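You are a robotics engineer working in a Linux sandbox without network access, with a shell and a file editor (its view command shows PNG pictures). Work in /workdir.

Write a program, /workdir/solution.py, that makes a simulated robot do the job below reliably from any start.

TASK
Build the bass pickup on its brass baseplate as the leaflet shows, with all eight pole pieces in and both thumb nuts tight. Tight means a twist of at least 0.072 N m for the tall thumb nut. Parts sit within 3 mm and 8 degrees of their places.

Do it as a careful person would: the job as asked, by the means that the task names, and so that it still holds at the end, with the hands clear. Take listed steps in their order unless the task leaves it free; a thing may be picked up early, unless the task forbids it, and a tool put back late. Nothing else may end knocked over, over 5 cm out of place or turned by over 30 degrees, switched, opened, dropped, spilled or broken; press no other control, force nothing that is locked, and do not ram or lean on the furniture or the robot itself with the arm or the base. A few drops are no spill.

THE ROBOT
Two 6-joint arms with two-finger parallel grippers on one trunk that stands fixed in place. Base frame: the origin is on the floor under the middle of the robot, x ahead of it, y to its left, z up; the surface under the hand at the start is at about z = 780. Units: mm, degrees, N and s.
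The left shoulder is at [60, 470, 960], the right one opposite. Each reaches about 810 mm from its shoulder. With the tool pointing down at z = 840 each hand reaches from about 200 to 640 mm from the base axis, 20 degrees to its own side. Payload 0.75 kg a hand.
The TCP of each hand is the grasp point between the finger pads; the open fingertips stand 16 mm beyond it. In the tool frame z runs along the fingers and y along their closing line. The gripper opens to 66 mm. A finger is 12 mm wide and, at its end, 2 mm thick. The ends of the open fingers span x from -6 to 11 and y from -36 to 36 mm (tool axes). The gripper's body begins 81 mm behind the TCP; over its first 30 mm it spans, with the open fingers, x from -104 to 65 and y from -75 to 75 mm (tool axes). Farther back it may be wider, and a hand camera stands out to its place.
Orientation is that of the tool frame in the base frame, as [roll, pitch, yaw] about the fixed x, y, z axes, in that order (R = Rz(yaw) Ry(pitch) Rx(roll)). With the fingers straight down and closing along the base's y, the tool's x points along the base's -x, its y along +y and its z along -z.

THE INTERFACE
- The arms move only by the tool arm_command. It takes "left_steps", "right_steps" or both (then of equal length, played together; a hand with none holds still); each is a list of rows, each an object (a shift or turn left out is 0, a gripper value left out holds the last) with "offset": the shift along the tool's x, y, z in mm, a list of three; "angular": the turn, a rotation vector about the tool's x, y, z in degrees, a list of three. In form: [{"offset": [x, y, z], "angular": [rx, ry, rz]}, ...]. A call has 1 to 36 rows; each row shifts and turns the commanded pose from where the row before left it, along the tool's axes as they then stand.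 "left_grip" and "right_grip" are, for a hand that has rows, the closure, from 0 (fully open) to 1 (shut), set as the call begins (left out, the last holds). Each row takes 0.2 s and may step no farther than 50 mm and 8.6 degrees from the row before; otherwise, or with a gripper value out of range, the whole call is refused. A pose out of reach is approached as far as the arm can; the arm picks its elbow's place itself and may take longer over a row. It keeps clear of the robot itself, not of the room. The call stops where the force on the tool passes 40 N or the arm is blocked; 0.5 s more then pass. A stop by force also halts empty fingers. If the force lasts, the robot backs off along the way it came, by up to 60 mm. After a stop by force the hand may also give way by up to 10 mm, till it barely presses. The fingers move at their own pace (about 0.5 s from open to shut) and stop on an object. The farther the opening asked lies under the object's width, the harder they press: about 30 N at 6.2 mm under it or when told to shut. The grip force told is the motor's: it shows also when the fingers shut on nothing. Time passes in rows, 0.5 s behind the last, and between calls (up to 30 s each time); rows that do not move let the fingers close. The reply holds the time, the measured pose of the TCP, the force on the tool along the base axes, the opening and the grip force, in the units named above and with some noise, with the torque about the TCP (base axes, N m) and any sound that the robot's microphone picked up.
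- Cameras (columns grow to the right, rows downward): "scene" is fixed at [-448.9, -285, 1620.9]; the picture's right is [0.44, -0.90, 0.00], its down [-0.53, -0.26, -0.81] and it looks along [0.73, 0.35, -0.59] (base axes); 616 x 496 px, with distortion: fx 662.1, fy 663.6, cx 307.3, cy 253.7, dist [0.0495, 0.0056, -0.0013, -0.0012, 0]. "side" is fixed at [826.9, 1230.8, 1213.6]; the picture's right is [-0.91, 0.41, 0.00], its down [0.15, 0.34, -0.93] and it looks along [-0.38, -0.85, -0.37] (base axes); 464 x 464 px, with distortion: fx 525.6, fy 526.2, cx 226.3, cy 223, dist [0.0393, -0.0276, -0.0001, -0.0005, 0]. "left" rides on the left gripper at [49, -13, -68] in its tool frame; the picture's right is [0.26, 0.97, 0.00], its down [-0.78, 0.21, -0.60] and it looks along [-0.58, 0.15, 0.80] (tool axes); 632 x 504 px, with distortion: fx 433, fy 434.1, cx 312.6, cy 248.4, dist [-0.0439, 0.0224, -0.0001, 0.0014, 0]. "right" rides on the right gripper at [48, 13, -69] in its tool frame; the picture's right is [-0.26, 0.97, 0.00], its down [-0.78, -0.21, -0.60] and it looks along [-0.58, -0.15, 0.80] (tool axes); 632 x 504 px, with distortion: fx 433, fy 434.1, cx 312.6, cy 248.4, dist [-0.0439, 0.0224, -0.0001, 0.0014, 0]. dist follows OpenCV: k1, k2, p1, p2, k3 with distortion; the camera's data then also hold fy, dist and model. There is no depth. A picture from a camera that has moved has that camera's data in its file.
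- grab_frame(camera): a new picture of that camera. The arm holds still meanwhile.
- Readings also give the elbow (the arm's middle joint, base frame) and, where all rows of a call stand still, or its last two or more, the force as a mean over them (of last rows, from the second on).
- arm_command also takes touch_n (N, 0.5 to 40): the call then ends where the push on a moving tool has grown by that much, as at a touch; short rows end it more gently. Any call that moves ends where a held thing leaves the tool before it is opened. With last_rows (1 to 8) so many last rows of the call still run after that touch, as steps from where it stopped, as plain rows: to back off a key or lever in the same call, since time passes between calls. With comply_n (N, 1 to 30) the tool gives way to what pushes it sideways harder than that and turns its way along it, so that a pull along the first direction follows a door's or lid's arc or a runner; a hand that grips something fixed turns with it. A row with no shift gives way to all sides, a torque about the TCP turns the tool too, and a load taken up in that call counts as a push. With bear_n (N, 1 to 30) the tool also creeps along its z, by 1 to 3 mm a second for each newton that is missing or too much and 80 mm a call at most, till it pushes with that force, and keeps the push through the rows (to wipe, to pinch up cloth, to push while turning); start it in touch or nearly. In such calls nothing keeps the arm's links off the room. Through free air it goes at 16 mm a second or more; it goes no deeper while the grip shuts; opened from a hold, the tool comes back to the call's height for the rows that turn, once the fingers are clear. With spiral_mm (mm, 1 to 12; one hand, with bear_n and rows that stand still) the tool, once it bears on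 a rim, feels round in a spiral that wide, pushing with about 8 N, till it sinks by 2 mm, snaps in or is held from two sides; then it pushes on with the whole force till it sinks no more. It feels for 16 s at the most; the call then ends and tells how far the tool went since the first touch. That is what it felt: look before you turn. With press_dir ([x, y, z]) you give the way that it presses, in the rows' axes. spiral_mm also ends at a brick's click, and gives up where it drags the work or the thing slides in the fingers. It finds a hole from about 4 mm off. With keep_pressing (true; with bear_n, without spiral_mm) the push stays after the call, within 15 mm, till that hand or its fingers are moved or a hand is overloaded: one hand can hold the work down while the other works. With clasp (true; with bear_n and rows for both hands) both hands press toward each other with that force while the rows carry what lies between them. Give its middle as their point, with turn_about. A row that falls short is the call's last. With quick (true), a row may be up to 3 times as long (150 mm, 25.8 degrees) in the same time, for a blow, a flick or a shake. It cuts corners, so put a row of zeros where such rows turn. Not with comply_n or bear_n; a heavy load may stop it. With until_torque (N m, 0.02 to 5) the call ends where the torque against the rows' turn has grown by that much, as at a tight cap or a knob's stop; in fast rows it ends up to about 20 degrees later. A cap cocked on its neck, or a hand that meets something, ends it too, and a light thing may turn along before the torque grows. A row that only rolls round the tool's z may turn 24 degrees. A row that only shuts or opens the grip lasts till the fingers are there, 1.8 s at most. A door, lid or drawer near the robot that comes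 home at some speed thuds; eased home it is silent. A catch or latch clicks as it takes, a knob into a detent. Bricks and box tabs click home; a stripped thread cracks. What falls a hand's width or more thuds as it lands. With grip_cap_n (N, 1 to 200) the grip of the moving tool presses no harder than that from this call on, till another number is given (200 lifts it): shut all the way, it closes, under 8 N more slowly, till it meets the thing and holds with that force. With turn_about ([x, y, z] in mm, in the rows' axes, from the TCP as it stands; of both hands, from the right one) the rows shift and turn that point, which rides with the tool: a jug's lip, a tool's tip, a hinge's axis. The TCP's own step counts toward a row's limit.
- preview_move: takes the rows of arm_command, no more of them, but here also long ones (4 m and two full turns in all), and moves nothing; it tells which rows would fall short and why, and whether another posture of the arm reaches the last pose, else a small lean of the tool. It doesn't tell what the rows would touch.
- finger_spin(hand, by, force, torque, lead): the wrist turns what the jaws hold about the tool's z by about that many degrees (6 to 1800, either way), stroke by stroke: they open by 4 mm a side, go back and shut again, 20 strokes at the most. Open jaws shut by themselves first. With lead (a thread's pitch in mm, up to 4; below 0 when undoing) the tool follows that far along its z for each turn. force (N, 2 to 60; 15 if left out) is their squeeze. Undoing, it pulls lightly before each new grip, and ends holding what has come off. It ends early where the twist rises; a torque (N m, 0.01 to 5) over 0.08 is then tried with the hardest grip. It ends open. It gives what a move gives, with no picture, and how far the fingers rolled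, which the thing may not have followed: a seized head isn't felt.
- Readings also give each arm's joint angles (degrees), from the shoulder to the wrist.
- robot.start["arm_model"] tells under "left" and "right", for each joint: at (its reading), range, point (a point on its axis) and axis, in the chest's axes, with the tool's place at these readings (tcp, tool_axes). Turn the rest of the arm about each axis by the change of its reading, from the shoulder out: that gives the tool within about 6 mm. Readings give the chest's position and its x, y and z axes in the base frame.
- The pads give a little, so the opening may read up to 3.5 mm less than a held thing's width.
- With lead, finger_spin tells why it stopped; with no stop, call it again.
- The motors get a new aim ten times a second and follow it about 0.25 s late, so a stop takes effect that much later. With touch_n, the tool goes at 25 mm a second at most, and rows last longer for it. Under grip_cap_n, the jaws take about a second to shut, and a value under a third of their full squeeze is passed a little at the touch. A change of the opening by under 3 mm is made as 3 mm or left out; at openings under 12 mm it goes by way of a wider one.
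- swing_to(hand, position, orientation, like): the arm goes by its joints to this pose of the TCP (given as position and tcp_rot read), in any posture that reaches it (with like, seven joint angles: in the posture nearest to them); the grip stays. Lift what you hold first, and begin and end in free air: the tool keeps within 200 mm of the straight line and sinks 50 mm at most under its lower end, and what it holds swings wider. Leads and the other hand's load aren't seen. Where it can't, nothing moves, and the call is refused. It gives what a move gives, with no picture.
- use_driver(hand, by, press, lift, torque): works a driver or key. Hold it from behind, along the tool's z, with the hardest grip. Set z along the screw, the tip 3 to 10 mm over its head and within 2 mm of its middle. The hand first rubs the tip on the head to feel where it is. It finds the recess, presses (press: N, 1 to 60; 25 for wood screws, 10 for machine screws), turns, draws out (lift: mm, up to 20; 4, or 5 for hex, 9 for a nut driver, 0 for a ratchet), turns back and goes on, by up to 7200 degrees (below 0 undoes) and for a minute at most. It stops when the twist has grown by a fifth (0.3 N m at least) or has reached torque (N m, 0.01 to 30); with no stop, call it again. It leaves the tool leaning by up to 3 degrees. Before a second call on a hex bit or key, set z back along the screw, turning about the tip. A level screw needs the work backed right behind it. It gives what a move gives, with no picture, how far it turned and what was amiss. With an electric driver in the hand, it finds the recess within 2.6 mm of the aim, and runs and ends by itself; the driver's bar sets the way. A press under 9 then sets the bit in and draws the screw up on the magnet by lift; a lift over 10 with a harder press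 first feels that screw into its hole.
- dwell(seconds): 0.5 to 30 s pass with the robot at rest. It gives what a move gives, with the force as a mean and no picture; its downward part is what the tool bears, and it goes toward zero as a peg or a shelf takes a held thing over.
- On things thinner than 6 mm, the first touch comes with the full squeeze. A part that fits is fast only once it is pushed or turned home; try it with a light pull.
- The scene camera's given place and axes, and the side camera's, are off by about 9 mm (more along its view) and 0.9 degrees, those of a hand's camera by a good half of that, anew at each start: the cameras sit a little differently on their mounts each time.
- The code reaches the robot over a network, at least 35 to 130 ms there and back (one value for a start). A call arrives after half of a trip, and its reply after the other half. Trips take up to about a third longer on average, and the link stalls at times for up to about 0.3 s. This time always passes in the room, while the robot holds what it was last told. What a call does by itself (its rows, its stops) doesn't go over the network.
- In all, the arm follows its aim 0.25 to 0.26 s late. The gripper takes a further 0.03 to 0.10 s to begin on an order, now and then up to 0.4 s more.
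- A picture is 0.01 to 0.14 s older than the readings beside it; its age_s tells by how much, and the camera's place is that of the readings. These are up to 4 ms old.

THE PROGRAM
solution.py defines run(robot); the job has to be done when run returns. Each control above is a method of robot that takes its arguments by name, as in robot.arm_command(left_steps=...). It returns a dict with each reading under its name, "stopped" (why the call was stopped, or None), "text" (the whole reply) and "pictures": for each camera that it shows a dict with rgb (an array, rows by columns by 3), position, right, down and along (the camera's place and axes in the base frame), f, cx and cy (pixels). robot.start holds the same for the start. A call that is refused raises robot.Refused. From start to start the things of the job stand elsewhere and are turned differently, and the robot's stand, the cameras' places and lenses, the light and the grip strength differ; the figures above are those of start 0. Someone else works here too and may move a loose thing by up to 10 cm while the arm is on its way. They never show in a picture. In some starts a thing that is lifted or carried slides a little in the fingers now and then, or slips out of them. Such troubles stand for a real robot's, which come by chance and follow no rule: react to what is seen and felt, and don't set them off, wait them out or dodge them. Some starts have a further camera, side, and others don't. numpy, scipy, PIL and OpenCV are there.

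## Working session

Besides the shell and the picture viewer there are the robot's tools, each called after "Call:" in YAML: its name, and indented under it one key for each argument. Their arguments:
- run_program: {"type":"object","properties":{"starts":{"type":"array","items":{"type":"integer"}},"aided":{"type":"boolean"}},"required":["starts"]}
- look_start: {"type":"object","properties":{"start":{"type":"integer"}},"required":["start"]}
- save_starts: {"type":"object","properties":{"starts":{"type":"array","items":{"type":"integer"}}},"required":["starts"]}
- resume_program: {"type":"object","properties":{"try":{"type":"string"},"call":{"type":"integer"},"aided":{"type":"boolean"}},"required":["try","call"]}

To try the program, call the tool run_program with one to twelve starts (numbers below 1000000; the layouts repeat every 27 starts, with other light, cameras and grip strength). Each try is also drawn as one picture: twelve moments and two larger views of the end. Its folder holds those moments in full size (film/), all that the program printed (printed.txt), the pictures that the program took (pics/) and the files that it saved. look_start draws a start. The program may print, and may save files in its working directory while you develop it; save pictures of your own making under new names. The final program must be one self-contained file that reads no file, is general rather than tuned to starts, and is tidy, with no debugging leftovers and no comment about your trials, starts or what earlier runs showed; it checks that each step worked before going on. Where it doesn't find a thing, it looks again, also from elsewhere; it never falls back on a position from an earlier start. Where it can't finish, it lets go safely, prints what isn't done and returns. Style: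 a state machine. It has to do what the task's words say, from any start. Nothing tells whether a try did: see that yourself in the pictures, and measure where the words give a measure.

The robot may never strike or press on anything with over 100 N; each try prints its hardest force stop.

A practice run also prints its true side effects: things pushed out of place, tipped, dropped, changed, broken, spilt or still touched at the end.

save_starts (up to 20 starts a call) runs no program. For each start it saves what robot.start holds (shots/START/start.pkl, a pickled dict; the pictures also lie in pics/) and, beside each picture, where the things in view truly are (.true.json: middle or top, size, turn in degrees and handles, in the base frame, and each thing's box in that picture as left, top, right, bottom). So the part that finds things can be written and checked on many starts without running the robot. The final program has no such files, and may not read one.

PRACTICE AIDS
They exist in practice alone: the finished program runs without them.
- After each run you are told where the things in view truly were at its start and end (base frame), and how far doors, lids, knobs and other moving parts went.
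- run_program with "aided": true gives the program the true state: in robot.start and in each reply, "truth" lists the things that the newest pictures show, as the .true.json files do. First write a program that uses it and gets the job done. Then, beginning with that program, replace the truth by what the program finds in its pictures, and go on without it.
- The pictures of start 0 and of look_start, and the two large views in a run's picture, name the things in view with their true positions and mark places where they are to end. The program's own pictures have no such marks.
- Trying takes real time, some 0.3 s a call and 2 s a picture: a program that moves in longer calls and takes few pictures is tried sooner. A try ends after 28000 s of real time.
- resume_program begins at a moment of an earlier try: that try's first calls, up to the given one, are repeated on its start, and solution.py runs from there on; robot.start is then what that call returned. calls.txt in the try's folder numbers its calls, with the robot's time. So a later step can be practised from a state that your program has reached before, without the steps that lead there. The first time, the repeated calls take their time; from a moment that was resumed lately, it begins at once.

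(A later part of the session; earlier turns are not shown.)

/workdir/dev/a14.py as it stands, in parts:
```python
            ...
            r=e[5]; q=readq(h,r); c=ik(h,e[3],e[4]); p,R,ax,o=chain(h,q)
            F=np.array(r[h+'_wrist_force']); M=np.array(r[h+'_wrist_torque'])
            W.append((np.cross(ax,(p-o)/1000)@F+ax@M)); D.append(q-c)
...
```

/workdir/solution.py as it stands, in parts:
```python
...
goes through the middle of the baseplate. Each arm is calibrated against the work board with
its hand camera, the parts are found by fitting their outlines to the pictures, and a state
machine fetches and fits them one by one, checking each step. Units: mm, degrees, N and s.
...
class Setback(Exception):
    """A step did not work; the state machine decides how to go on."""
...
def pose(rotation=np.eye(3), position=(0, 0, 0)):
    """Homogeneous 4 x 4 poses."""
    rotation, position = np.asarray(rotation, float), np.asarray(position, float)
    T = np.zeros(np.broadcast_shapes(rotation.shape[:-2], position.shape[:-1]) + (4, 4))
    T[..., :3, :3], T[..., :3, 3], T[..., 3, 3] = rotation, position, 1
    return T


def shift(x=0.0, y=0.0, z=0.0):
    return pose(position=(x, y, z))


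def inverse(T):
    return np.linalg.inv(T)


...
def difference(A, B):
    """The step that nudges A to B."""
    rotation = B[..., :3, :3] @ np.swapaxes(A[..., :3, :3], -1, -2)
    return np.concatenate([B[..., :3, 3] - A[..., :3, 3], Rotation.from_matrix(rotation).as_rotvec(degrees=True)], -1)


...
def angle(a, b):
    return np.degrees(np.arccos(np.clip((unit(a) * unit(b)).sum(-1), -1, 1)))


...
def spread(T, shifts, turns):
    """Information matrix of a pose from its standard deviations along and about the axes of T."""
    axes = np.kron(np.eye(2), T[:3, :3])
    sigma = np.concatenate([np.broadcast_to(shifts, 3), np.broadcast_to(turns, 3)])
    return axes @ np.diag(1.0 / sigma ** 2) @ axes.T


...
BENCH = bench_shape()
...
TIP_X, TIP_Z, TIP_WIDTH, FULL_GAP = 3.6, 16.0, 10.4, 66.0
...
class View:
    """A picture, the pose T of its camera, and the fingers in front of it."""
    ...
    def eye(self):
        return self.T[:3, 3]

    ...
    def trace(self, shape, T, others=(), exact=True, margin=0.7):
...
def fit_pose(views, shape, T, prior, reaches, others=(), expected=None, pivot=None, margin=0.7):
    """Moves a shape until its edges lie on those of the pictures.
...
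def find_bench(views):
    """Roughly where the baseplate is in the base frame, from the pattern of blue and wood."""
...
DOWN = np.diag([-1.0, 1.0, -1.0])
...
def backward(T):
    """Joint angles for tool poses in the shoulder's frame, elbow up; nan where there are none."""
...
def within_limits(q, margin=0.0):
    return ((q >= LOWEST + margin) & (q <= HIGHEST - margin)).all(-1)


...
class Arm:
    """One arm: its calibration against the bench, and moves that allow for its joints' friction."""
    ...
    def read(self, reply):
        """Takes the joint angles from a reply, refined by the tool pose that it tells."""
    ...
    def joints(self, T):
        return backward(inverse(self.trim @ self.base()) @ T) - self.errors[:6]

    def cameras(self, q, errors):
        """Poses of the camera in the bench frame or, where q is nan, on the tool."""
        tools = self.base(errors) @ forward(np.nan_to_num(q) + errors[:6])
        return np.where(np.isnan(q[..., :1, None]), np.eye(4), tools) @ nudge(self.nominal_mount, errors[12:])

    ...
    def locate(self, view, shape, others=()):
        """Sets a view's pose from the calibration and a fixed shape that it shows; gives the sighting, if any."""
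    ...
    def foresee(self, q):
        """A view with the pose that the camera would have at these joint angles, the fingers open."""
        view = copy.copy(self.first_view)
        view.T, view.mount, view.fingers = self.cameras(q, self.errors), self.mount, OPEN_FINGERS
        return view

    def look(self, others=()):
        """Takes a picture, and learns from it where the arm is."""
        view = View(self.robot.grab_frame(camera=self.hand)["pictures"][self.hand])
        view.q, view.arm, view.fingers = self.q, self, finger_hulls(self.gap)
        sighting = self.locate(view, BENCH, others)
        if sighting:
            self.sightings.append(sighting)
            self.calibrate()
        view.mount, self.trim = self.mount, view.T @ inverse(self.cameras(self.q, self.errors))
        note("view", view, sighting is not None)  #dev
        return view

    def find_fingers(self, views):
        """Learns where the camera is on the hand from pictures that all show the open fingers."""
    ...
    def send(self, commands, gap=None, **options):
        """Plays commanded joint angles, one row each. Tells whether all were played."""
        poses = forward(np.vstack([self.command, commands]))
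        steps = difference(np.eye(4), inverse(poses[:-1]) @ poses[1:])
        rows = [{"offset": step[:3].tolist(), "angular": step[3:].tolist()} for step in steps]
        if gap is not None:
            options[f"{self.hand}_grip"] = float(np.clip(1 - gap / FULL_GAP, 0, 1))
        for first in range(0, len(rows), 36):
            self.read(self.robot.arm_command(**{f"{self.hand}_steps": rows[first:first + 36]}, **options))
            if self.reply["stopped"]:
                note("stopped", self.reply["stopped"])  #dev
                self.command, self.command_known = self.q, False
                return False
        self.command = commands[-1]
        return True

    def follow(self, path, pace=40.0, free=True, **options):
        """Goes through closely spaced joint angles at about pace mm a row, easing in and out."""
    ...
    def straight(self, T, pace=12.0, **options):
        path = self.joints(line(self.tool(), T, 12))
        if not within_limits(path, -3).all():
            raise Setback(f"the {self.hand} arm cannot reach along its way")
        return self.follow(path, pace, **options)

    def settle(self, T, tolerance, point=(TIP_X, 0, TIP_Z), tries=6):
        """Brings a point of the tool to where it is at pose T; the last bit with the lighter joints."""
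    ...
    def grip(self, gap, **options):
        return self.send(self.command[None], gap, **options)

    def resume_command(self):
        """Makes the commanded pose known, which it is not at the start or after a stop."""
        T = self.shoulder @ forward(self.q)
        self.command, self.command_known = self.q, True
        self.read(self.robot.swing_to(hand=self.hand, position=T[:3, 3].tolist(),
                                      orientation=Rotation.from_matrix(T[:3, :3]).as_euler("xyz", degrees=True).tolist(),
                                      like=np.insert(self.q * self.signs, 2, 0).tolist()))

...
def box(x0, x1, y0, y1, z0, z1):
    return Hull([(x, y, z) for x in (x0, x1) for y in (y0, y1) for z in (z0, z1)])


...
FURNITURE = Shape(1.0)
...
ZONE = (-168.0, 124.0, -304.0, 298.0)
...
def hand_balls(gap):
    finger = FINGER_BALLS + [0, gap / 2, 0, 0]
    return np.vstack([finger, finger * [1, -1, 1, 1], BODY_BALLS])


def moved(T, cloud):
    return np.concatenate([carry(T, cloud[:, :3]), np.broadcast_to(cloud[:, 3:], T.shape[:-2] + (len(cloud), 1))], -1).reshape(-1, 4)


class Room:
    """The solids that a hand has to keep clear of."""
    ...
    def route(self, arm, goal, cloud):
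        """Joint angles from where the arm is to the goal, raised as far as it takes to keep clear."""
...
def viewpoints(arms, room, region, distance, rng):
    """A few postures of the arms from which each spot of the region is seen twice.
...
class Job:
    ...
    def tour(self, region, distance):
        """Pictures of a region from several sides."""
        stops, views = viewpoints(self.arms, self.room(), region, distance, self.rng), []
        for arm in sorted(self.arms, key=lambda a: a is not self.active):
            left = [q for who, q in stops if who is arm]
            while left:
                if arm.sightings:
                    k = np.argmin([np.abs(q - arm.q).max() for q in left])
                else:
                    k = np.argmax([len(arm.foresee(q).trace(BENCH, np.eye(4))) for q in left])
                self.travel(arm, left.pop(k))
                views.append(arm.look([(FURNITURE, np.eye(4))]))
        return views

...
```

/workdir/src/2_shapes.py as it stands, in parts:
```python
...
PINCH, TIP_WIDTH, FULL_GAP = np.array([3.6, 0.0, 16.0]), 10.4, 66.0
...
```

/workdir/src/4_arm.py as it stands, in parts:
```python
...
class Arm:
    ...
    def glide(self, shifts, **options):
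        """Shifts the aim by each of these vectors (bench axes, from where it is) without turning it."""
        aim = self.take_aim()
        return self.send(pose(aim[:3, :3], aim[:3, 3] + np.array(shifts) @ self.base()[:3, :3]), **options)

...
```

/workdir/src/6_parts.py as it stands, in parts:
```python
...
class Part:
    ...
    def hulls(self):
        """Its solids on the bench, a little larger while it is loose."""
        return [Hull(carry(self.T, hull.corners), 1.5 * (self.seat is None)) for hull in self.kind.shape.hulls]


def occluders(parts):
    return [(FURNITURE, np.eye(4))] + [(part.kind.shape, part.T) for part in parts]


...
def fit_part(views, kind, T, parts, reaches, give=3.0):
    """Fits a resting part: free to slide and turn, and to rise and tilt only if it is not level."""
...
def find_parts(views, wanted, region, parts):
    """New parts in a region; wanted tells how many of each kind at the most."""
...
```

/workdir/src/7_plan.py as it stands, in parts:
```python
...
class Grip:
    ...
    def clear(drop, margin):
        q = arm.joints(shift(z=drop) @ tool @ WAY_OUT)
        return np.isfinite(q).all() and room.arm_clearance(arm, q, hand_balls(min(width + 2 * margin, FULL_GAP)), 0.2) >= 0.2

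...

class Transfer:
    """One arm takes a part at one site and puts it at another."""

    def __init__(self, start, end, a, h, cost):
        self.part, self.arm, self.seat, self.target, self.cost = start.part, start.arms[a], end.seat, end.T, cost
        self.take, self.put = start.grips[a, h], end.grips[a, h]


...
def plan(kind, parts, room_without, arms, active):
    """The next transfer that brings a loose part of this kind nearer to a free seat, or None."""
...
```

```bash
cd /workdir; cat dev/dbg.py dev/load.py build.sh dev/x2.py dev/x1.py dev/p1.py dev/d2.py dev/truth.py; python tab.py 5 11
```

```text
# ---- dev overlay
import pickle, time, traceback
np.set_printoptions(suppress=True, linewidth=220, precision=2)
LOG, CALLS, T0 = [], [0], time.time()
class Counted:
    def __init__(self, robot): self._r, self.start, self.Refused = robot, robot.start, robot.Refused
    def __getattr__(self, name):
        def call(**kw):
            r = getattr(self._r, name)(**kw); CALLS[0] += 1
            if r.get("truth"): LOG.append(("truth", CALLS[0], r["truth"]))
            return r
        return call
def slim(view):
    return dict(call=view.call, hand=view.arm.hand, T=view.T, mount=view.mount, q=view.q, gap=view.gap, focal=view.focal, centre=view.centre, lens=view.lens)
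def note(what, *a):
    if what == "view":
        v = a[0]; v.call, v.gap = CALLS[0], v.arm.gap
        LOG.append(("view", CALLS[0], slim(v)))
        if VERBOSE: print(f"[{CALLS[0]}] view {v.arm.hand} ok={a[1]} share={getattr(v,'share',-1):.2f} trim={difference(v.arm.cameras(v.q, v.arm.errors), v.T)}")
    elif what == "move":
        arm, q, ways, pace = a
        LOG.append(("move", CALLS[0], arm.hand, q, arm.q, arm.command, ways, pace, arm.reply["time_s"], arm.tool(), arm.gap))
        if VERBOSE > 1: print(f"[{CALLS[0]}] t={arm.reply['time_s']:.0f} pace {pace} dq {arm.q-q} ways {ways} miss {difference(arm.tool(q), arm.tool())[:3]}")
    elif what == "keep":
        LOG.append((a[0], CALLS[0]) + a[1:])
    else:
        print(f"[{CALLS[0]}]", what, *a)
VERBOSE = 0
def run(robot):
    try:
        experiment(Counted(robot))
    except Exception:
        print(traceback.format_exc()[-1500:])
    pickle.dump(LOG, open("log.pkl", "wb"))
    print("calls", CALLS[0], "cpu %.0f" % time.process_time(), "wall %.0f" % (time.time() - T0))
import sys,pickle,json,time,glob,os
sys.path[:0]=['/workdir','/workdir/dev']
for f in sorted(glob.glob('/workdir/src/*.py')): exec(compile(open(f).read(),f,'exec'))
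from mont import mont
from truth import things
np.set_printoptions(suppress=True,linewidth=220,precision=2)
def note(*a): pass
import functools
@functools.lru_cache(None)
def getlog(run): return pickle.load(open(f'/workdir/runs/{run}/log.pkl','rb'))
@functools.lru_cache(None)
def picfiles(run):
    fs=sorted(glob.glob(f"/workdir/runs/{run}/pics/*.png"),key=lambda f:int(os.path.basename(f).split('_')[0]))
    return dict(zip([e[1] for e in getlog(run) if e[0]=='view'][::-1],fs[::-1]))
def getview(run,d):
    f=picfiles(run)[d['call']]
    v=View(dict(rgb=cv2.imread(f)[...,::-1],f=d['focal'][0],fy=d['focal'][1],cx=d['centre'][0],cy=d['centre'][1],dist=d['lens'],right=d['T'][:3,0],down=d['T'][:3,1],along=d['T'][:3,2],position=d['T'][:3,3]))
    v.mount,v.fingers,v.q,v.gap,v.call=d['mount'],finger_hulls(d['gap']),d['q'],d['gap'],d['call']; return v
def draw(v,items,scale=1,crop=None,exact=True):
    o,size=np.zeros(2),np.array(v.rgb.shape[1::-1])
    if crop is not None: o=v.project(np.array(crop[0],float))-crop[1]; size=np.array([2*crop[1]]*2)
    im=cv2.warpAffine(np.ascontiguousarray(v.rgb[...,::-1]),np.c_[np.eye(2)*scale,-o*scale],tuple((size*scale).astype(int)),flags=cv2.INTER_CUBIC)
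    for k,(s,T) in enumerate(items):
        for u in v.trace(s,T,exact=exact).pixels: cv2.circle(im,tuple(((u-o)*scale).round().astype(int)),0 if scale<2 else 1,(0,0,255) if s is BENCH else (0,255,0),-1)
    return im
#!/bin/bash
# build.sh final | build.sh dev/experiment.py
cd /workdir
if [ "$1" = final ]; then cat src/*.py | grep -v '#dev$' > solution.py; else cat src/*.py dev/dbg.py "$@" > solution.py; fi
python -m py_compile solution.py && wc -l solution.py
def experiment(robot):
    arm = Arm(robot, "left", np.zeros(3)); arm.resume_command()
    q0 = np.array([-50., 22, 80, 0, 78, 40])
    arm.follow(np.linspace(arm.q, arm.q - [0, 12, 0, 0, 0, 0], 5)); arm.follow(np.linspace(arm.q, q0 - [0, 12, 0, 0, 0, 0], 20)); arm.follow(np.linspace(arm.q, q0, 5))
    def go(tag, rows):
        q, c = arm.q, arm.command
        arm.send(np.array(rows)); note("keep", "x", tag, arm.command, arm.q, arm.reply["left_position"], arm.reply["left_tcp_rot"], arm.reply["time_s"])
    def swing(tag, c):
        q = arm.q; arm.q = c; arm.resume_command(); note("keep", "x", tag, arm.command, arm.q, arm.reply["left_position"], arm.reply["left_tcp_rot"], arm.reply["time_s"])
    swing("sync", q0)
    for j in (5, 4, 3):
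        for k in range(22): go(f"j{j+1}", [arm.command + 0.1 * np.eye(6)[j]])
    for k in range(14): swing("swing", arm.command - 0.1 * np.eye(6)[3:].sum(0))
VERBOSE = 1
def experiment(robot):
    job = Job(robot); views = job.survey()
    note("keep", "survey", [slim(v) for v in views])
    arm = min(job.arms, key=lambda a: np.linalg.norm(a.base()[:2, 3]))
    az = np.degrees(np.arctan2(*(-arm.base()[1::-1, 3])))
    out = []
    for k in range(6):
        T = pose(turn(Z, az) @ turn(Y, -12) @ turn(Z, 50 * (k - 3)) @ DOWN, (job.rng.uniform(-20, 20), job.rng.uniform(-30, 30), 850))
        job.travel(arm, arm.joints(shift(z=45) @ T))
        if k < 2: arm.look()
        arm.straight(shift(z=10) @ T); n = CALLS[0]; e0 = difference(shift(z=10) @ T, arm.tool())[:3]
        ok = arm.settle(shift(z=10) @ T, 0.2); e1 = difference(shift(z=10) @ T, arm.tool())[:3]; n = CALLS[0] - n
        arm.straight(T, 4); e2 = difference(T, arm.tool())[:3]
        print(e0, ok, n, e1, e2)
        arm.straight(shift(z=45) @ T)
    print(arm.lag_bias, arm.reply["time_s"])
exec(open('dev/load.py').read())
KN={'bar magnet':MAGNET,'pickup coil':COIL,'pole piece':POLE,'pickup cover':COVER,'tall thumb nut':NUT}
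def truth_parts(O,th):
    P=[]
    for t in th:
        k=KN.get(t['name'])
        if not k: continue
        c=np.array(t['centre'])-O; tilt=t['tilt']
        if k.round: rest=UPRIGHT if tilt<30 else ON_HEAD if tilt>150 else turn(Y,90)
        else: rest=UPRIGHT if tilt<60 else ON_SIDE
        z=798 if k is MAGNET else BOARD_Z if inside(BOARD,c) else TABLE_Z
        P.append(Part(k,k.resting(rest,np.array([[c[0],c[1],t['yaw'],z]]))[0]))
    return P
class R0: pass
def note(w,*a):
    global last
    if w=='plan': last=a
if __name__=='__main__':
  for s in map(int,sys.argv[1:]):
    O,th=things(s); r=R0(); r.start=pickle.load(open(f'shots/{s}/start.pkl','rb')); parts=truth_parts(O,th)
    arms=[Arm(r,h,O) for h in('left','right')]; plat=box(-700,195-O[0],-900,900,700,840); active=arms[1]
    def room_without(x): return Room(FURNITURE.hulls+BENCH.hulls+[plat]+[h for p in parts if p is not x for h in p.hulls()])
    out=[]; t0=time.process_time()
    for k in ORDER:
        n=0
        while any(p.kind is k and p.seat is None for p in parts) and n<20:
            t=plan(k,parts,room_without,arms,active); n+=1
            if t is None: out.append('FAIL:%s%s'%(k.name,[(p.centre.round(),p.T[:3,2].round(1)) for p in parts if p.kind is k and p.seat is None])); break
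            active=t.arm; t.part.T,t.part.seat=t.target,t.seat
            if not k.round and t.target[2,2]<.9 and t.target[2,2]>.1: t.part.T=k.resting(UPRIGHT,np.array([[*k.centre(t.target)[:2],np.degrees(np.arctan2(t.target[1,0],t.target[0,0])),BOARD_Z]]))[0]
            out.append('%s%s%s%d/%d'%(k.name[0] if k is not COVER else 'V',t.arm.hand[0].upper(),'~' if t.seat is None else '',angle(t.take.tool[:3,2],-Z).round(),angle(t.put.tool[:3,2],-Z).round())+('!' if t.take.opening-t.take.width<5 else ''))
    print(s,len(out),'%.0fs'%(time.process_time()-t0),*out,flush=True)
exec(open('dev/load.py').read())
NAMES={'magnet':'bar magnet','coil':'pickup coil','pole piece':'pole piece','cover':'pickup cover','thumb nut':'tall thumb nut'}
V='-v' in sys.argv
for run in [a for a in sys.argv[1:] if a[0]!='-']:
    s=int(run.split('start')[1]); O,th=things(s if s<40 else s%27)
    C=[]
    def note(w,*a):
        if w=='candidate': C.append(a)
        elif V: print(w,*a)
    views=[getview(run,d) for d in [e for e in getlog(run) if e[0]=='survey'][0][2]]
    t=time.process_time(); P=find_parts(views,{k:len(k.seats) for k in ORDER},ZONE,[]); print('==',run,len(views),'views',len(P),'parts, cpu %.1f'%(time.process_time()-t))
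    def near(name,c):
        t=min([t for t in th if t['name']==NAMES[name]],key=lambda t:np.linalg.norm(t['centre']-O-c)); return t,c-(t['centre']-O)
    for k in ORDER:
        ds=[near(k.name,p.centre)[1] for p in P if p.kind is k]
        good=[];bad=[]
        for name,c,ax,seen,share,g,steel in C:
            free=True; tag='%.2f/%d'%(share,seen)+('g%.2f/%d'%(g,steel) if k.round else '')
            if name!=k.name: continue
            t,d=near(name,c); took=any(np.allclose(p.centre,c) for p in P); tilt=angle(ax,Z)
            terr=abs(tilt-t['tilt']) if k in (NUT,COVER) else min(abs(tilt-t['tilt']),abs(180-tilt-t['tilt']))
            ok=np.linalg.norm(d)<2.5 and terr<6
            if took and ok: good.append(tag)
            elif took: print('   WRONG',name,c,d,'tilt %.0f vs %d'%(tilt,t['tilt']),tag)
            elif not ok: bad.append(tag+('*' if np.linalg.norm(d)<20 else ''))
            if V: print('      ',name,c,d,'tilt %.0f/%d'%(tilt,t['tilt']),tag,took)
        print('  ',k.name,'max %.1f'%np.abs(ds).max(),'MISSING' if len(good)<len(k.seats) else '',*good,'| rivals',*bad[:4])
import json,glob,numpy as np
def things(s):
    th={}
    for f in glob.glob(f'/workdir/shots/{s}/pics/*.true.json'):
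        for t in json.load(open(f))['things']: th[(t['name'],tuple(t['centre']))]=t
    th=[th[k] for k in sorted(th)]
    m=np.array([t['centre'] for t in th if t['name']=='bar magnet']); O=np.array([m[:,0].min()+100,m[0,1]-185,0])
    return O,th
== start 5 ['scene', 'right', 'left', 'side'] L [324.1, 264.6, 1128.6] R [352.9, -8.1, 996.5] scene [ 296.2 -639.2 1115.7] [-0.1, 0.1, 960.3]
   bar magnet [280.0, 315.0, 801.0] [74.0, 12.0, 7.0] -90.0 0 [798.0, 805.0] 
   bar magnet [325.0, 315.0, 801.0] [74.0, 12.0, 7.0] -90.0 0 [798.0, 805.0] 
   pickup baseplate [380.0, 130.0, 800.0] [150.0, 54.0, 17.0] -90.0 0 [792.0, 809.0] 
   pickup coil [449.0, 362.0, 798.0] [92.0, 22.0, 13.0] -164.0 0 [792.0, 805.0] 
   pickup coil [453.0, 289.0, 798.0] [92.0, 22.0, 13.0] 28.0 0 [792.0, 805.0] 
   pickup cover [420.0, -55.0, 804.0] [146.0, 52.0, 24.0] -90.0 0 [792.0, 815.0] 
   pole piece [238.0, -86.0, 790.0] [10.0, 10.0, 20.0] -133.0 0 [780.0, 800.0] 
   pole piece [317.0, 171.0, 802.0] [10.0, 10.0, 20.0] 10.0 0 [792.0, 812.0] 
   pole piece [368.0, -23.0, 802.0] [10.0, 10.0, 20.0] -151.0 0 [792.0, 812.0] 
   pole piece [433.0, 86.0, 802.0] [10.0, 10.0, 20.0] -81.0 0 [792.0, 812.0] 
   pole piece [438.0, 190.0, 802.0] [10.0, 10.0, 20.0] 140.0 0 [792.0, 812.0] 
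   pole piece [449.0, 156.0, 802.0] [10.0, 10.0, 20.0] 77.0 0 [792.0, 812.0] 
   pole piece [469.0, -133.0, 802.0] [10.0, 10.0, 20.0] 66.0 0 [792.0, 812.0] 
   pole piece [479.0, 86.0, 790.0] [10.0, 10.0, 20.0] 20.0 0 [780.0, 800.0] 
   tall thumb nut [236.0, -31.0, 791.0] [18.0, 18.0, 22.0] 129.0 180 [780.0, 802.0] 
   tall thumb nut [287.0, 206.0, 801.0] [18.0, 18.0, 22.0] 97.0 90 [792.0, 810.0] 
== start 11 ['scene', 'right', 'left', 'side'] L [369.8, 192.9, 998.6] R [332.7, -115.0, 997.8] scene [ 630.4 -712.7 1153.9] [0.1, -0.2, 960.0]
   bar magnet [330.0, 215.0, 801.0] [74.0, 12.0, 7.0] -90.0 0 [798.0, 805.0] 
   bar magnet [375.0, 215.0, 801.0] [74.0, 12.0, 7.0] -90.0 0 [798.0, 805.0] 
   pickup coil [347.0, 106.0, 798.0] [92.0, 22.0, 13.0] 76.0 0 [792.0, 805.0] 
   pickup coil [452.0, 174.0, 798.0] [92.0, 22.0, 13.0] -88.0 0 [792.0, 805.0] 
   pickup cover [493.0, -244.0, 800.0] [146.0, 52.0, 24.0] 176.0 13 [778.0, 823.0] 
   pickup work board [410.0, 30.0, 789.0] [540.0, 220.0, 18.0] -90.0 0 [780.0, 798.0] 
   pole piece [288.0, -33.0, 790.0] [10.0, 10.0, 20.0] 100.0 0 [780.0, 800.0] 
   pole piece [317.0, -105.0, 802.0] [10.0, 10.0, 20.0] 82.0 0 [792.0, 812.0] 
   pole piece [344.0, -82.0, 802.0] [10.0, 10.0, 20.0] -26.0 0 [792.0, 812.0] 
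   pole piece [373.0, 3.0, 802.0] [10.0, 10.0, 20.0] -5.0 0 [792.0, 812.0] 
   pole piece [489.0, 54.0, 802.0] [10.0, 10.0, 20.0] 62.0 0 [792.0, 812.0] 
   pole piece [490.0, 93.0, 802.0] [10.0, 10.0, 20.0] 130.0 0 [792.0, 812.0] 
   pole piece [529.0, 116.0, 790.0] [10.0, 10.0, 20.0] 114.0 0 [780.0, 800.0] 
   pole piece [534.0, -56.0, 790.0] [10.0, 10.0, 20.0] 94.0 0 [780.0, 800.0] 
   tall thumb nut [275.0, -134.0, 788.0] [18.0, 18.0, 22.0] -169.0 90 [777.0, 800.0] 
   tall thumb nut [498.0, 156.0, 801.0] [18.0, 18.0, 22.0] -130.0 90 [792.0, 810.0] 
```

View /workdir/start0/pics/000_scene.png

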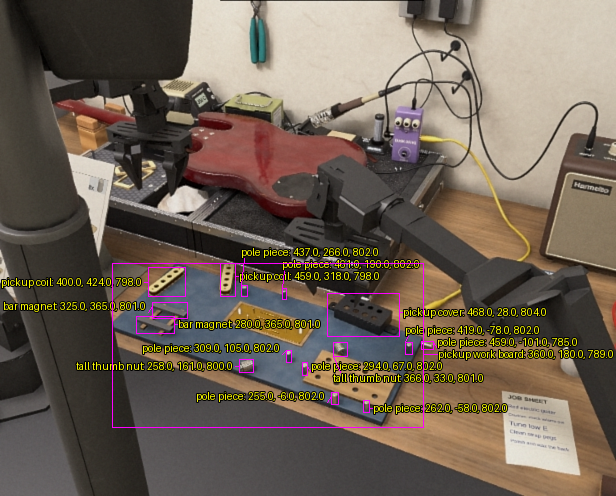

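```bash
cd /workdir; cat > src/8_job.py <<'EOF'


# ---------------------------------------------------------------- the job

STAND_OFF = 16.0


class Job:
    """The state machine. Each state is a method that returns the next state, or None at the end."""

    def __init__(self, robot):
        self.robot, self.rng = robot, np.random.default_rng(1)
        origin, _ = find_bench([View(robot.start["pictures"][name]) for name in ("scene", "left", "right")])
        self.arms = [Arm(robot, hand, origin) for hand in ("left", "right")]
        self.platform = box(-700, 195 - origin[0], -900, 900, 700, 840)
        self.arm, self.parts, self.transfer, self.held = None, [], None, None

    # Getting about and looking.

    def room(self, without=None):
        return Room(FURNITURE.hulls + BENCH.hulls + [self.platform] + [h for part in self.parts if part is not without for h in part.hulls()])

    def travel(self, arm, q, **options):
        if self.arm not in (arm, None):
            self.park(self.arm)
        self.arm, cloud, carried = arm, hand_balls(max(arm.gap, options.get("gap", 0))), None
        if self.held is not None:
            carried = self.transfer.part
            cloud = np.vstack([cloud, moved(self.held, carried.kind.balls)])
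        if not within_limits(q):
            raise Setback(f"the {arm.hand} arm cannot reach its goal")
        arm.follow(self.room(carried).route(arm, q, cloud, self.rng), **options)

    def park(self, arm):
        self.arm = None
        self.travel(arm, np.r_[backward(pose(DOWN, (210, 0, 150)))[:5], arm.q[5]])
        self.arm = None

    def look(self):
        if self.held is not None:
            self.transfer.part.T = self.arm.tool() @ self.held
        return self.arm.look(occluders(self.parts))

    def tour(self, region, distance):
        """Pictures of a region from several sides."""
        stops, views = viewpoints(self.arms, self.room(), region, distance, self.rng), []
        for arm in sorted(self.arms, key=lambda a: a is not self.arm):
            left = [q for who, q in stops if who is arm]
            while left:
                if arm.sightings:
                    k = np.argmin([np.abs(q - arm.q).max() for q in left])
                else:
                    k = np.argmax([len(arm.foresee(q).trace(BENCH, np.eye(4))) for q in left])
                self.travel(arm, left.pop(k), gap=FULL_GAP)
                views.append(self.look())
        return views

    def others(self, part):
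        return [other for other in self.parts if other is not part]

    def missing(self):
        return {kind: len(kind.seats) - sum(part.kind is kind for part in self.parts) for kind in ORDER}

    def measure_held(self):
        """Looks at the part in the fingers and learns how it sits there."""
        part, view = self.transfer.part, copy.copy(self.look())
        view.T = view.mount
        prior = spread(np.eye(4), [0.7, 0.3, 0.7], [0.7, 3, 0.7])
        fit = fit_pose([view], part.kind.shape, self.held, prior, (8, 5, 3, 2), pivot=PINCH, margin=1.2)
        note("held", part.kind.name, self.held, fit, self.arm)  #dev
        self.held = fit.T

    # The states.

    def survey(self):
        for arm in self.arms:
            rises = arm.q - np.outer(np.arange(40), np.eye(6)[1])
            arm.follow(rises[:2 + np.argmax(arm.tool(rises)[:, 2, 3] > 1100)])
        self.park(self.arms[1])
        views = self.tour(ZONE, 270)
        for arm in self.arms:
            arm.find_fingers([view for view in views if view.arm is arm])
        for view in views:
            view.arm.locate(view, BENCH, occluders([]))
        note("keep", "survey", [slim(v) for v in views])  #dev
        self.parts = find_parts(views, self.missing(), ZONE, [])
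        return self.choose

    def choose(self):
        for kind in ORDER:
            if sum(part.kind is kind and part.seat is not None for part in self.parts) < len(kind.seats):
                self.transfer = plan(kind, self.parts, self.room, self.arms, self.arm)
                if self.transfer is None:
                    print("no plan for", kind.name)
                    return None
                return self.approach
        return None

    def approach(self):
        part, arm, take = self.transfer.part, self.transfer.arm, self.transfer.take
        self.travel(arm, arm.joints(take.tool @ shift(z=-HOVER)), gap=take.opening)
        fit = fit_part([self.look()], part.kind, part.T, self.others(part), (8, 5, 3, 2))
        note("seen", part, fit)  #dev
        take.tool, part.T = fit.T @ inverse(part.T) @ take.tool, fit.T
        return self.take

    def take(self):
        part, arm, take = self.transfer.part, self.arm, self.transfer.take
        way = take.tool[:3, 2]
        arm.straight(take.tool @ shift(z=-STAND_OFF - 8))
        arm.settle(take.tool @ shift(z=-STAND_OFF), way, 0.4)
        left = (take.tool[:3, 3] - arm.tool()[:3, 3]) @ way
        arm.glide(np.outer([0.35, 0.7, 0.9, 1], left * way))
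        note("miss", "take", difference(arm.tool() @ shift(*PINCH), take.tool @ shift(*PINCH)), arm)  #dev
        self.look()  #dev
        arm.grip(0)
        held = inverse(arm.tool()) @ part.T
        planned = inverse(take.tool) @ part.T
        self.held = shift(y=(planned[:3, 3] - held[:3, 3])[1]) @ held
        note("miss", "shut", difference(arm.tool() @ shift(*PINCH), take.tool @ shift(*PINCH)), arm)  #dev
        self.look()  #dev
        arm.glide(np.outer([3, 10, 22, 36, HOVER], Z))
        self.transfer.aimed = self.transfer.put.tool @ planned
        self.measure_held()
        return self.carry

    def carry(self):
        part, arm, put = self.transfer.part, self.arm, self.transfer.put
        self.travel(arm, arm.joints(shift(z=HOVER) @ self.transfer.aimed @ inverse(self.held)), pace=30)
        self.measure_held()
        return self.put

    def put(self):
        part, arm, put, seat = self.transfer.part, self.arm, self.transfer.put, self.transfer.seat
        kind, target = part.kind, self.transfer.aimed
        above = (kind.entry if seat is not None else 0) + 3
        for tolerance in (0.6, 0.25):
            tool = target @ inverse(self.held)
            point = carry(inverse(tool), self.transfer.target[None, :3, 3])[0]
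            if tolerance > 0.5:
                arm.straight(shift(z=above + 8) @ tool)
            arm.settle(shift(z=above) @ tool, -Z, tolerance, point, twist=0.8)
            self.measure_held()
        for height in np.r_[np.arange(above - 4, put.drop + 1.5, -5), put.drop]:
            left = (arm.tool() @ self.held)[2, 3] - target[2, 3] - height
            arm.glide(np.outer([0.5, 0.85, 1], -min(left, 7) * Z))
            note("miss", f"down {height:.1f}", difference(arm.tool() @ shift(*point), tool @ shift(*point)), arm)  #dev
        self.look()  #dev
        return self.release

    def release(self):
        part, arm, put = self.transfer.part, self.arm, self.transfer.put
        arm.grip(put.opening)
        self.held, part.T, part.seat = None, self.transfer.target, self.transfer.seat
        arm.glide(np.outer([3, 10, 22, 36, HOVER], -arm.tool()[:3, 2]))
        return self.inspect

    def inspect(self):
        part = self.transfer.part
        fit = fit_part([self.look()], part.kind, part.T, self.others(part), (8, 5, 3, 2))
        note("seen", part, fit)  #dev
        if part.seat is None:
            part.T = fit.T
        return self.choose
EOF
cat > dev/dbg.py <<'EOF'

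# ---- dev overlay
import pickle, time, traceback, base64, zlib, io
np.set_printoptions(suppress=True, linewidth=220, precision=2)
LOG, TEXT, CALLS, T0, NOW = [], [], [0], time.time(), [0.0]
class Counted:
    def __init__(self, robot): self._r, self.start, self.Refused = robot, robot.start, robot.Refused
    def __getattr__(self, name):
        def call(**kw):
            r = getattr(self._r, name)(**kw); CALLS[0] += 1; NOW[0] = r.get("time_s", NOW[0])
            if r.get("truth") and name == "grab_frame": LOG.append(("truth", CALLS[0], r["truth"]))
            if name not in ("arm_command", "grab_frame", "swing_to") or r.get("stopped") or "sound" in r.get("text", "") or set(kw) & {"bear_n", "until_torque", "touch_n"}:
                say(name, {k: v for k, v in kw.items() if "steps" not in k}, "->", " | ".join(l for l in r["text"].splitlines() if not l.startswith(("left_", "right_", "chest", "time_s", "truth")))[:500])
            return r
        return call
def say(*a):
    TEXT.append(f"[{CALLS[0]}] {NOW[0]:.0f}s " + " ".join(map(str, a)))
def slim(view):
    return dict(call=view.call, hand=view.arm.hand, T=view.T, mount=view.mount, q=view.q, gap=view.gap, focal=view.focal, centre=view.centre, lens=view.lens)
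def force(arm):
    r, h = arm.reply, arm.hand
    return f"F{np.array(r[h + '_wrist_force'])} gap {arm.gap} g {r[h + '_grip_force']}"
def note(what, *a):
    if what == "view":
        v = a[0]; v.call, v.gap = CALLS[0], v.arm.gap
        LOG.append(("view", CALLS[0], slim(v)))
        say(f"view {v.arm.hand} ok={a[1]} share={getattr(v,'share',-1):.2f} trim={difference(v.arm.cameras(v.q, v.arm.errors), v.T)}")
    elif what == "sent":
        arm = a[0]; LOG.append(("sent", CALLS[0], arm.hand, arm.aim, arm.q, arm.tool(), arm.gap, arm.reply[arm.hand + "_wrist_force"]))
    elif what == "move":
        arm, q, ways, pace = a; say(f"  move pace {pace} miss {difference(arm.tool(), arm.tool(q))}")
    elif what == "keep":
        LOG.append((a[0], CALLS[0]) + a[1:])
    elif what == "held":
        name, before, fit, arm = a; LOG.append(("held", CALLS[0], name, before, fit.T))
        say("held", name, difference(shift(*PINCH), fit.T @ inverse(before) @ shift(*PINCH)), f"{fit.share:.2f}/{fit.seen}", force(arm))
    elif what == "seen":
        part, fit = a; LOG.append(("seen", CALLS[0], part.kind.name, part.T, fit.T))
        say("seen", part.kind.name, part.centre, difference(part.T, fit.T), f"{fit.share:.2f}/{fit.seen}")
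    elif what == "miss":
        say(a[0], a[1], force(a[2]))
    elif what in ("candidate", "states"):
        pass
    else:
        say(what, *a)
class Packer(pickle.Pickler):
    def persistent_id(self, o):
        if isinstance(o, Counted): return ("robot",)
        if isinstance(o, Kind): return ("kind", ORDER.index(o))
        if isinstance(o, np.ndarray) and o.ndim == 3 and o.size > 200000: return ("image", o.shape)
        if isinstance(o, type) and globals().get(o.__name__) is o and o.__name__ in ("Arm", "Part", "View", "Hull", "Grip", "Transfer", "Fit"): return ("class", o.__name__)
def freeze(x):
    """Plain data for a job."""
    if isinstance(x, Counted): return ("@robot",)
    if isinstance(x, Kind): return ("@kind", ORDER.index(x))
    if isinstance(x, np.ndarray): return ("@image", x.shape) if x.size > 200000 else x.copy()
    if isinstance(x, dict): return ("@dict", [(freeze(k), freeze(v)) for k, v in x.items() if k not in ("truth", "pictures", "arm_model")])
    if isinstance(x, (list, tuple)): return ("@list", [freeze(v) for v in x], isinstance(x, tuple))
    if type(x).__name__ in ("Arm", "Part", "View", "Hull", "Grip", "Transfer", "Fit", "Job"):
        if id(x) in MEMO: return ("@ref", id(x))
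        MEMO[id(x)] = x; return ("@obj", id(x), type(x).__name__, freeze(vars(x)))
    if callable(x): return ("@none",)
    return copy.deepcopy(x)
def thaw(x, robot):
    if not isinstance(x, tuple): return x
    if x[0] == "@robot": return robot
    if x[0] == "@none": return None
    if x[0] == "@kind": return ORDER[x[1]]
    if x[0] == "@image": return np.zeros(x[1], np.uint8)
    if x[0] == "@dict": return {thaw(k, robot): thaw(v, robot) for k, v in x[1]}
    if x[0] == "@list": return (tuple if x[2] else list)([thaw(v, robot) for v in x[1]])
    if x[0] == "@ref": return MEMO[x[1]]
    o = MEMO[x[1]] = object.__new__(globals()[x[2]]); vars(o).update(thaw(x[3], robot)); return o
MEMO, SNAPS, RESUME = {}, {}, None
def snapshot(job, state):
    MEMO.clear(); SNAPS[CALLS[0], state.__name__] = zlib.compress(pickle.dumps(freeze(job)))
def begin(robot):
    if RESUME is None:
        job = Job(robot); return job, job.survey
    CALLS[0] = RESUME[0]; MEMO.clear(); job = thaw(pickle.loads(zlib.decompress(base64.b64decode(RESUME[2]))), robot)
    return job, getattr(job, RESUME[1])
def step(job, state):
    name = state.__name__; t = job.transfer
    say("==", name, *((t.part.kind.name, t.arm.hand, "seat", t.seat, "lean %.0f/%.0f" % (angle(t.take.tool[:3, 2], -Z), angle(t.put.tool[:3, 2], -Z)), "open %.1f/%.1f drop %.1f" % (t.take.opening, t.put.opening, t.put.drop)) if name == "approach" else ()))
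    snapshot(job, state); return state()
def run(robot):
    try:
        experiment(Counted(robot))
    except Exception:
        print(traceback.format_exc()[-900:]); say(traceback.format_exc())
    pickle.dump(LOG, open("log.pkl", "wb")); pickle.dump(SNAPS, open("snaps.pkl", "wb")); open("log.txt", "w").write("\n".join(TEXT) + "\n")
    print("calls", CALLS[0], "t %.0f" % NOW[0], "cpu %.0f" % time.process_time(), "wall %.0f" % (time.time() - T0))
EOF
python - <<'EOF'
import re
s=open('/workdir/dev/dbg.py').read()
a=s.index('class Packer'); b=s.index('def freeze')
open('/workdir/dev/dbg.py','w').write(s[:a]+s[b:])
EOF
cat > dev/x3.py <<'EOF'
def experiment(robot):
    job, state = begin(robot)
    while state:
        state = step(job, state)
        if state == job.approach and job.transfer.part.kind is POLE and sum(p.kind is POLE and p.seat is not None for p in job.parts) >= 2: break
EOF
cat > resume.py <<'EOF'
"""resume.py RUN CALL STATE: appends the job's snapshot to solution.py"""
import sys,pickle,base64
S=pickle.load(open(f'/workdir/runs/{sys.argv[1]}/snaps.pkl','rb'))
if len(sys.argv)<4: print(list(S)); sys.exit()
k=(int(sys.argv[2]),sys.argv[3])
open('/workdir/solution.py','a').write(f'\nRESUME = ({k[0]}, {k[1]!r}, {base64.b64encode(S[k])!r})\n')
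EOF
./build.sh dev/x3.py; head -5 runs/008*/calls.txt | cut -c1-200
```

```text
1630 solution.py
1 0.8 s swing_to
2 2.7 s arm_command
3 6.3 s arm_command
4 7.9 s arm_command
5 8.8 s swing_to
```

Call:
run_program:
  starts: [5,11,12]
  aided: true

```text
start 5: the program ran to its end; ended at 384 s after 249 calls; force stops 0; side effects: none; picture: runs/009_start5/film.png
truly, at the start (base frame, mm): bar magnet middle [280.0, 315.0, 801.0], turned -90.0 degrees; pickup coil middle [449.0, 362.0, 798.0], turned -164.0 degrees; bar magnet middle [325.0, 315.0, 801.0], turned -90.0 degrees; pickup coil middle [453.0, 289.0, 798.0], turned 28.0 degrees; pole piece middle [368.0, -23.0, 802.0], turned -151.0 degrees; pole piece middle [438.0, 190.0, 802.0], turned 140.0 degrees; pole piece middle [238.0, -86.0, 790.0], turned -133.0 degrees; pole piece middle [449.0, 156.0, 802.0], turned 77.0 degrees; pole piece middle [479.0, 86.0, 790.0], turned 20.0 degrees; pole piece middle [317.0, 171.0, 802.0], turned 10.0 degrees; pole piece middle [469.0, -133.0, 802.0], turned 66.0 degrees; pole piece middle [433.0, 86.0, 802.0], turned -81.0 degrees; pickup cover middle [420.0, -55.0, 804.0], turned -90.0 degrees; tall thumb nut middle [287.0, 206.0, 801.0], turned 97.0 degrees; tall thumb nut middle [236.0, -31.0, 791.0], turned 129.0 degrees; pickup baseplate middle [380.0, 130.0, 800.0], turned -90.0 degrees
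truly, at the end (base frame, mm): bar magnet middle [368.0, 129.0, 798.0], turned -90.0 degrees; pickup coil middle [391.0, 131.0, 808.0], turned 90.0 degrees; bar magnet middle [391.0, 130.0, 798.0], turned -90.0 degrees; pickup coil middle [368.0, 131.0, 808.0], turned -90.0 degrees; pole piece middle [368.0, -23.0, 802.0], turned -151.0 degrees; pole piece middle [438.0, 190.0, 802.0], turned 140.0 degrees; pole piece middle [238.0, -86.0, 790.0], turned -133.0 degrees; pole piece middle [449.0, 156.0, 802.0], turned 77.0 degrees; pole piece middle [479.0, 86.0, 790.0], turned 20.0 degrees; pole piece middle [392.0, 102.0, 812.0], turned 11.0 degrees; pole piece middle [469.0, -133.0, 802.0], turned 66.0 degrees; pole piece middle [328.0, 109.0, 797.0], turned -94.0 degrees; pickup cover middle [420.0, -55.0, 804.0], turned -90.0 degrees; tall thumb nut middle [291.0, 207.0, 800.0], turned 15.0 degrees; tall thumb nut middle [236.0, -31.0, 791.0], turned 129.0 degrees; pickup baseplate middle [379.0, 130.0, 800.0], turned -90.0 degrees
truly, parts that move: guitar blend knob turns from 0 (shut) to 300 (open) degrees: 300 at the start, 300 to 300 on the way, 300 at the end
calls 249 t 384 cpu 39 wall 802

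start 11: the program ran to its end; ended at 354 s after 249 calls; force stops 0; side effects: none; picture: runs/009_start11/film.png
truly, at the start (base frame, mm): bar magnet middle [330.0, 215.0, 801.0], turned -90.0 degrees; pickup coil middle [452.0, 174.0, 798.0], turned -88.0 degrees; bar magnet middle [375.0, 215.0, 801.0], turned -90.0 degrees; pickup coil middle [347.0, 106.0, 798.0], turned 76.0 degrees; pole piece middle [490.0, 93.0, 802.0], turned 130.0 degrees; pole piece middle [317.0, -105.0, 802.0], turned 82.0 degrees; pole piece middle [344.0, -82.0, 802.0], turned -26.0 degrees; pole piece middle [288.0, -33.0, 790.0], turned 100.0 degrees; pole piece middle [489.0, 54.0, 802.0], turned 62.0 degrees; pole piece middle [529.0, 116.0, 790.0], turned 114.0 degrees; pole piece middle [534.0, -56.0, 790.0], turned 94.0 degrees; pole piece middle [373.0, 3.0, 802.0], turned -5.0 degrees; pickup cover middle [493.0, -244.0, 800.0], turned 176.0 degrees; tall thumb nut middle [275.0, -134.0, 788.0], turned -169.0 degrees; tall thumb nut middle [498.0, 156.0, 801.0], turned -130.0 degrees; pickup work board middle [410.0, 30.0, 789.0], turned -90.0 degrees
truly, at the end (base frame, mm): bar magnet middle [418.0, 29.0, 798.0], turned -90.0 degrees; pickup coil middle [423.0, 38.0, 808.0], turned -88.0 degrees; bar magnet middle [441.0, 31.0, 798.0], turned -90.0 degrees; pickup coil middle [456.0, 31.0, 806.0], turned 90.0 degrees; pole piece middle [420.0, 57.0, 825.0], turned 16.0 degrees; pole piece middle [317.0, -105.0, 802.0], turned 82.0 degrees; pole piece middle [344.0, -82.0, 802.0], turned -26.0 degrees; pole piece middle [288.0, -33.0, 790.0], turned 100.0 degrees; pole piece middle [489.0, 54.0, 802.0], turned 62.0 degrees; pole piece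 middle [529.0, 116.0, 790.0], turned 114.0 degrees; pole piece middle [534.0, -56.0, 790.0], turned 94.0 degrees; pole piece middle [420.0, 37.0, 825.0], turned -6.0 degrees; pickup cover middle [493.0, -245.0, 800.0], turned 176.0 degrees; tall thumb nut middle [275.0, -134.0, 788.0], turned -169.0 degrees; tall thumb nut middle [497.0, 152.0, 800.0], turned -108.0 degrees; pickup baseplate middle [429.0, 30.0, 800.0], turned -90.0 degrees
calls 249 t 354 cpu 30 wall 761

start 12: the program ran to its end; ended at 352 s after 240 calls; force stops 0; side effects: none; picture: runs/009_start12/film.png
truly, at the start (base frame, mm): bar magnet middle [280.0, 265.0, 801.0], turned -90.0 degrees; pickup coil middle [466.0, 115.0, 798.0], turned 79.0 degrees; bar magnet middle [325.0, 265.0, 801.0], turned -90.0 degrees; pickup coil middle [413.0, 290.0, 798.0], turned 96.0 degrees; pole piece middle [230.0, 43.0, 785.0], turned -96.0 degrees; pole piece middle [290.0, 19.0, 802.0], turned 55.0 degrees; pole piece middle [251.0, 89.0, 802.0], turned 47.0 degrees; pole piece middle [461.0, 4.0, 802.0], turned 101.0 degrees; pole piece middle [318.0, 41.0, 802.0], turned -8.0 degrees; pole piece middle [313.0, 125.0, 802.0], turned 21.0 degrees; pole piece middle [273.0, 49.0, 802.0], turned -121.0 degrees; pole piece middle [317.0, 17.0, 802.0], turned -176.0 degrees; pickup cover middle [406.0, -163.0, 804.0], turned -56.0 degrees; tall thumb nut middle [289.0, 329.0, 801.0], turned -40.0 degrees; tall thumb nut middle [270.0, -217.0, 788.0], turned -105.0 degrees; pickup work board middle [360.0, 80.0, 789.0], turned -90.0 degrees
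truly, at the end (base frame, mm): bar magnet middle [369.0, 79.0, 798.0], turned -90.0 degrees; pickup coil middle [466.0, 115.0, 798.0], turned 79.0 degrees; bar magnet middle [392.0, 80.0, 798.0], turned -90.0 degrees; pickup coil middle [370.0, 79.0, 808.0], turned 90.0 degrees; pole piece middle [369.0, 108.0, 812.0], turned -60.0 degrees; pole piece middle [290.0, 19.0, 802.0], turned 55.0 degrees; pole piece middle [251.0, 89.0, 802.0], turned 47.0 degrees; pole piece middle [461.0, 4.0, 802.0], turned 101.0 degrees; pole piece middle [318.0, 41.0, 802.0], turned -8.0 degrees; pole piece middle [313.0, 125.0, 802.0], turned 21.0 degrees; pole piece middle [273.0, 49.0, 802.0], turned -121.0 degrees; pole piece middle [317.0, 17.0, 802.0], turned -176.0 degrees; pickup cover middle [406.0, -163.0, 804.0], turned -56.0 degrees; tall thumb nut middle [287.0, 326.0, 800.0], turned -122.0 degrees; tall thumb nut middle [270.0, -217.0, 788.0], turned -105.0 degrees; pickup work board middle [360.0, 80.0, 789.0], turned -90.0 degrees
no plan for pole piece
calls 240 t 352 cpu 46 wall 705
```

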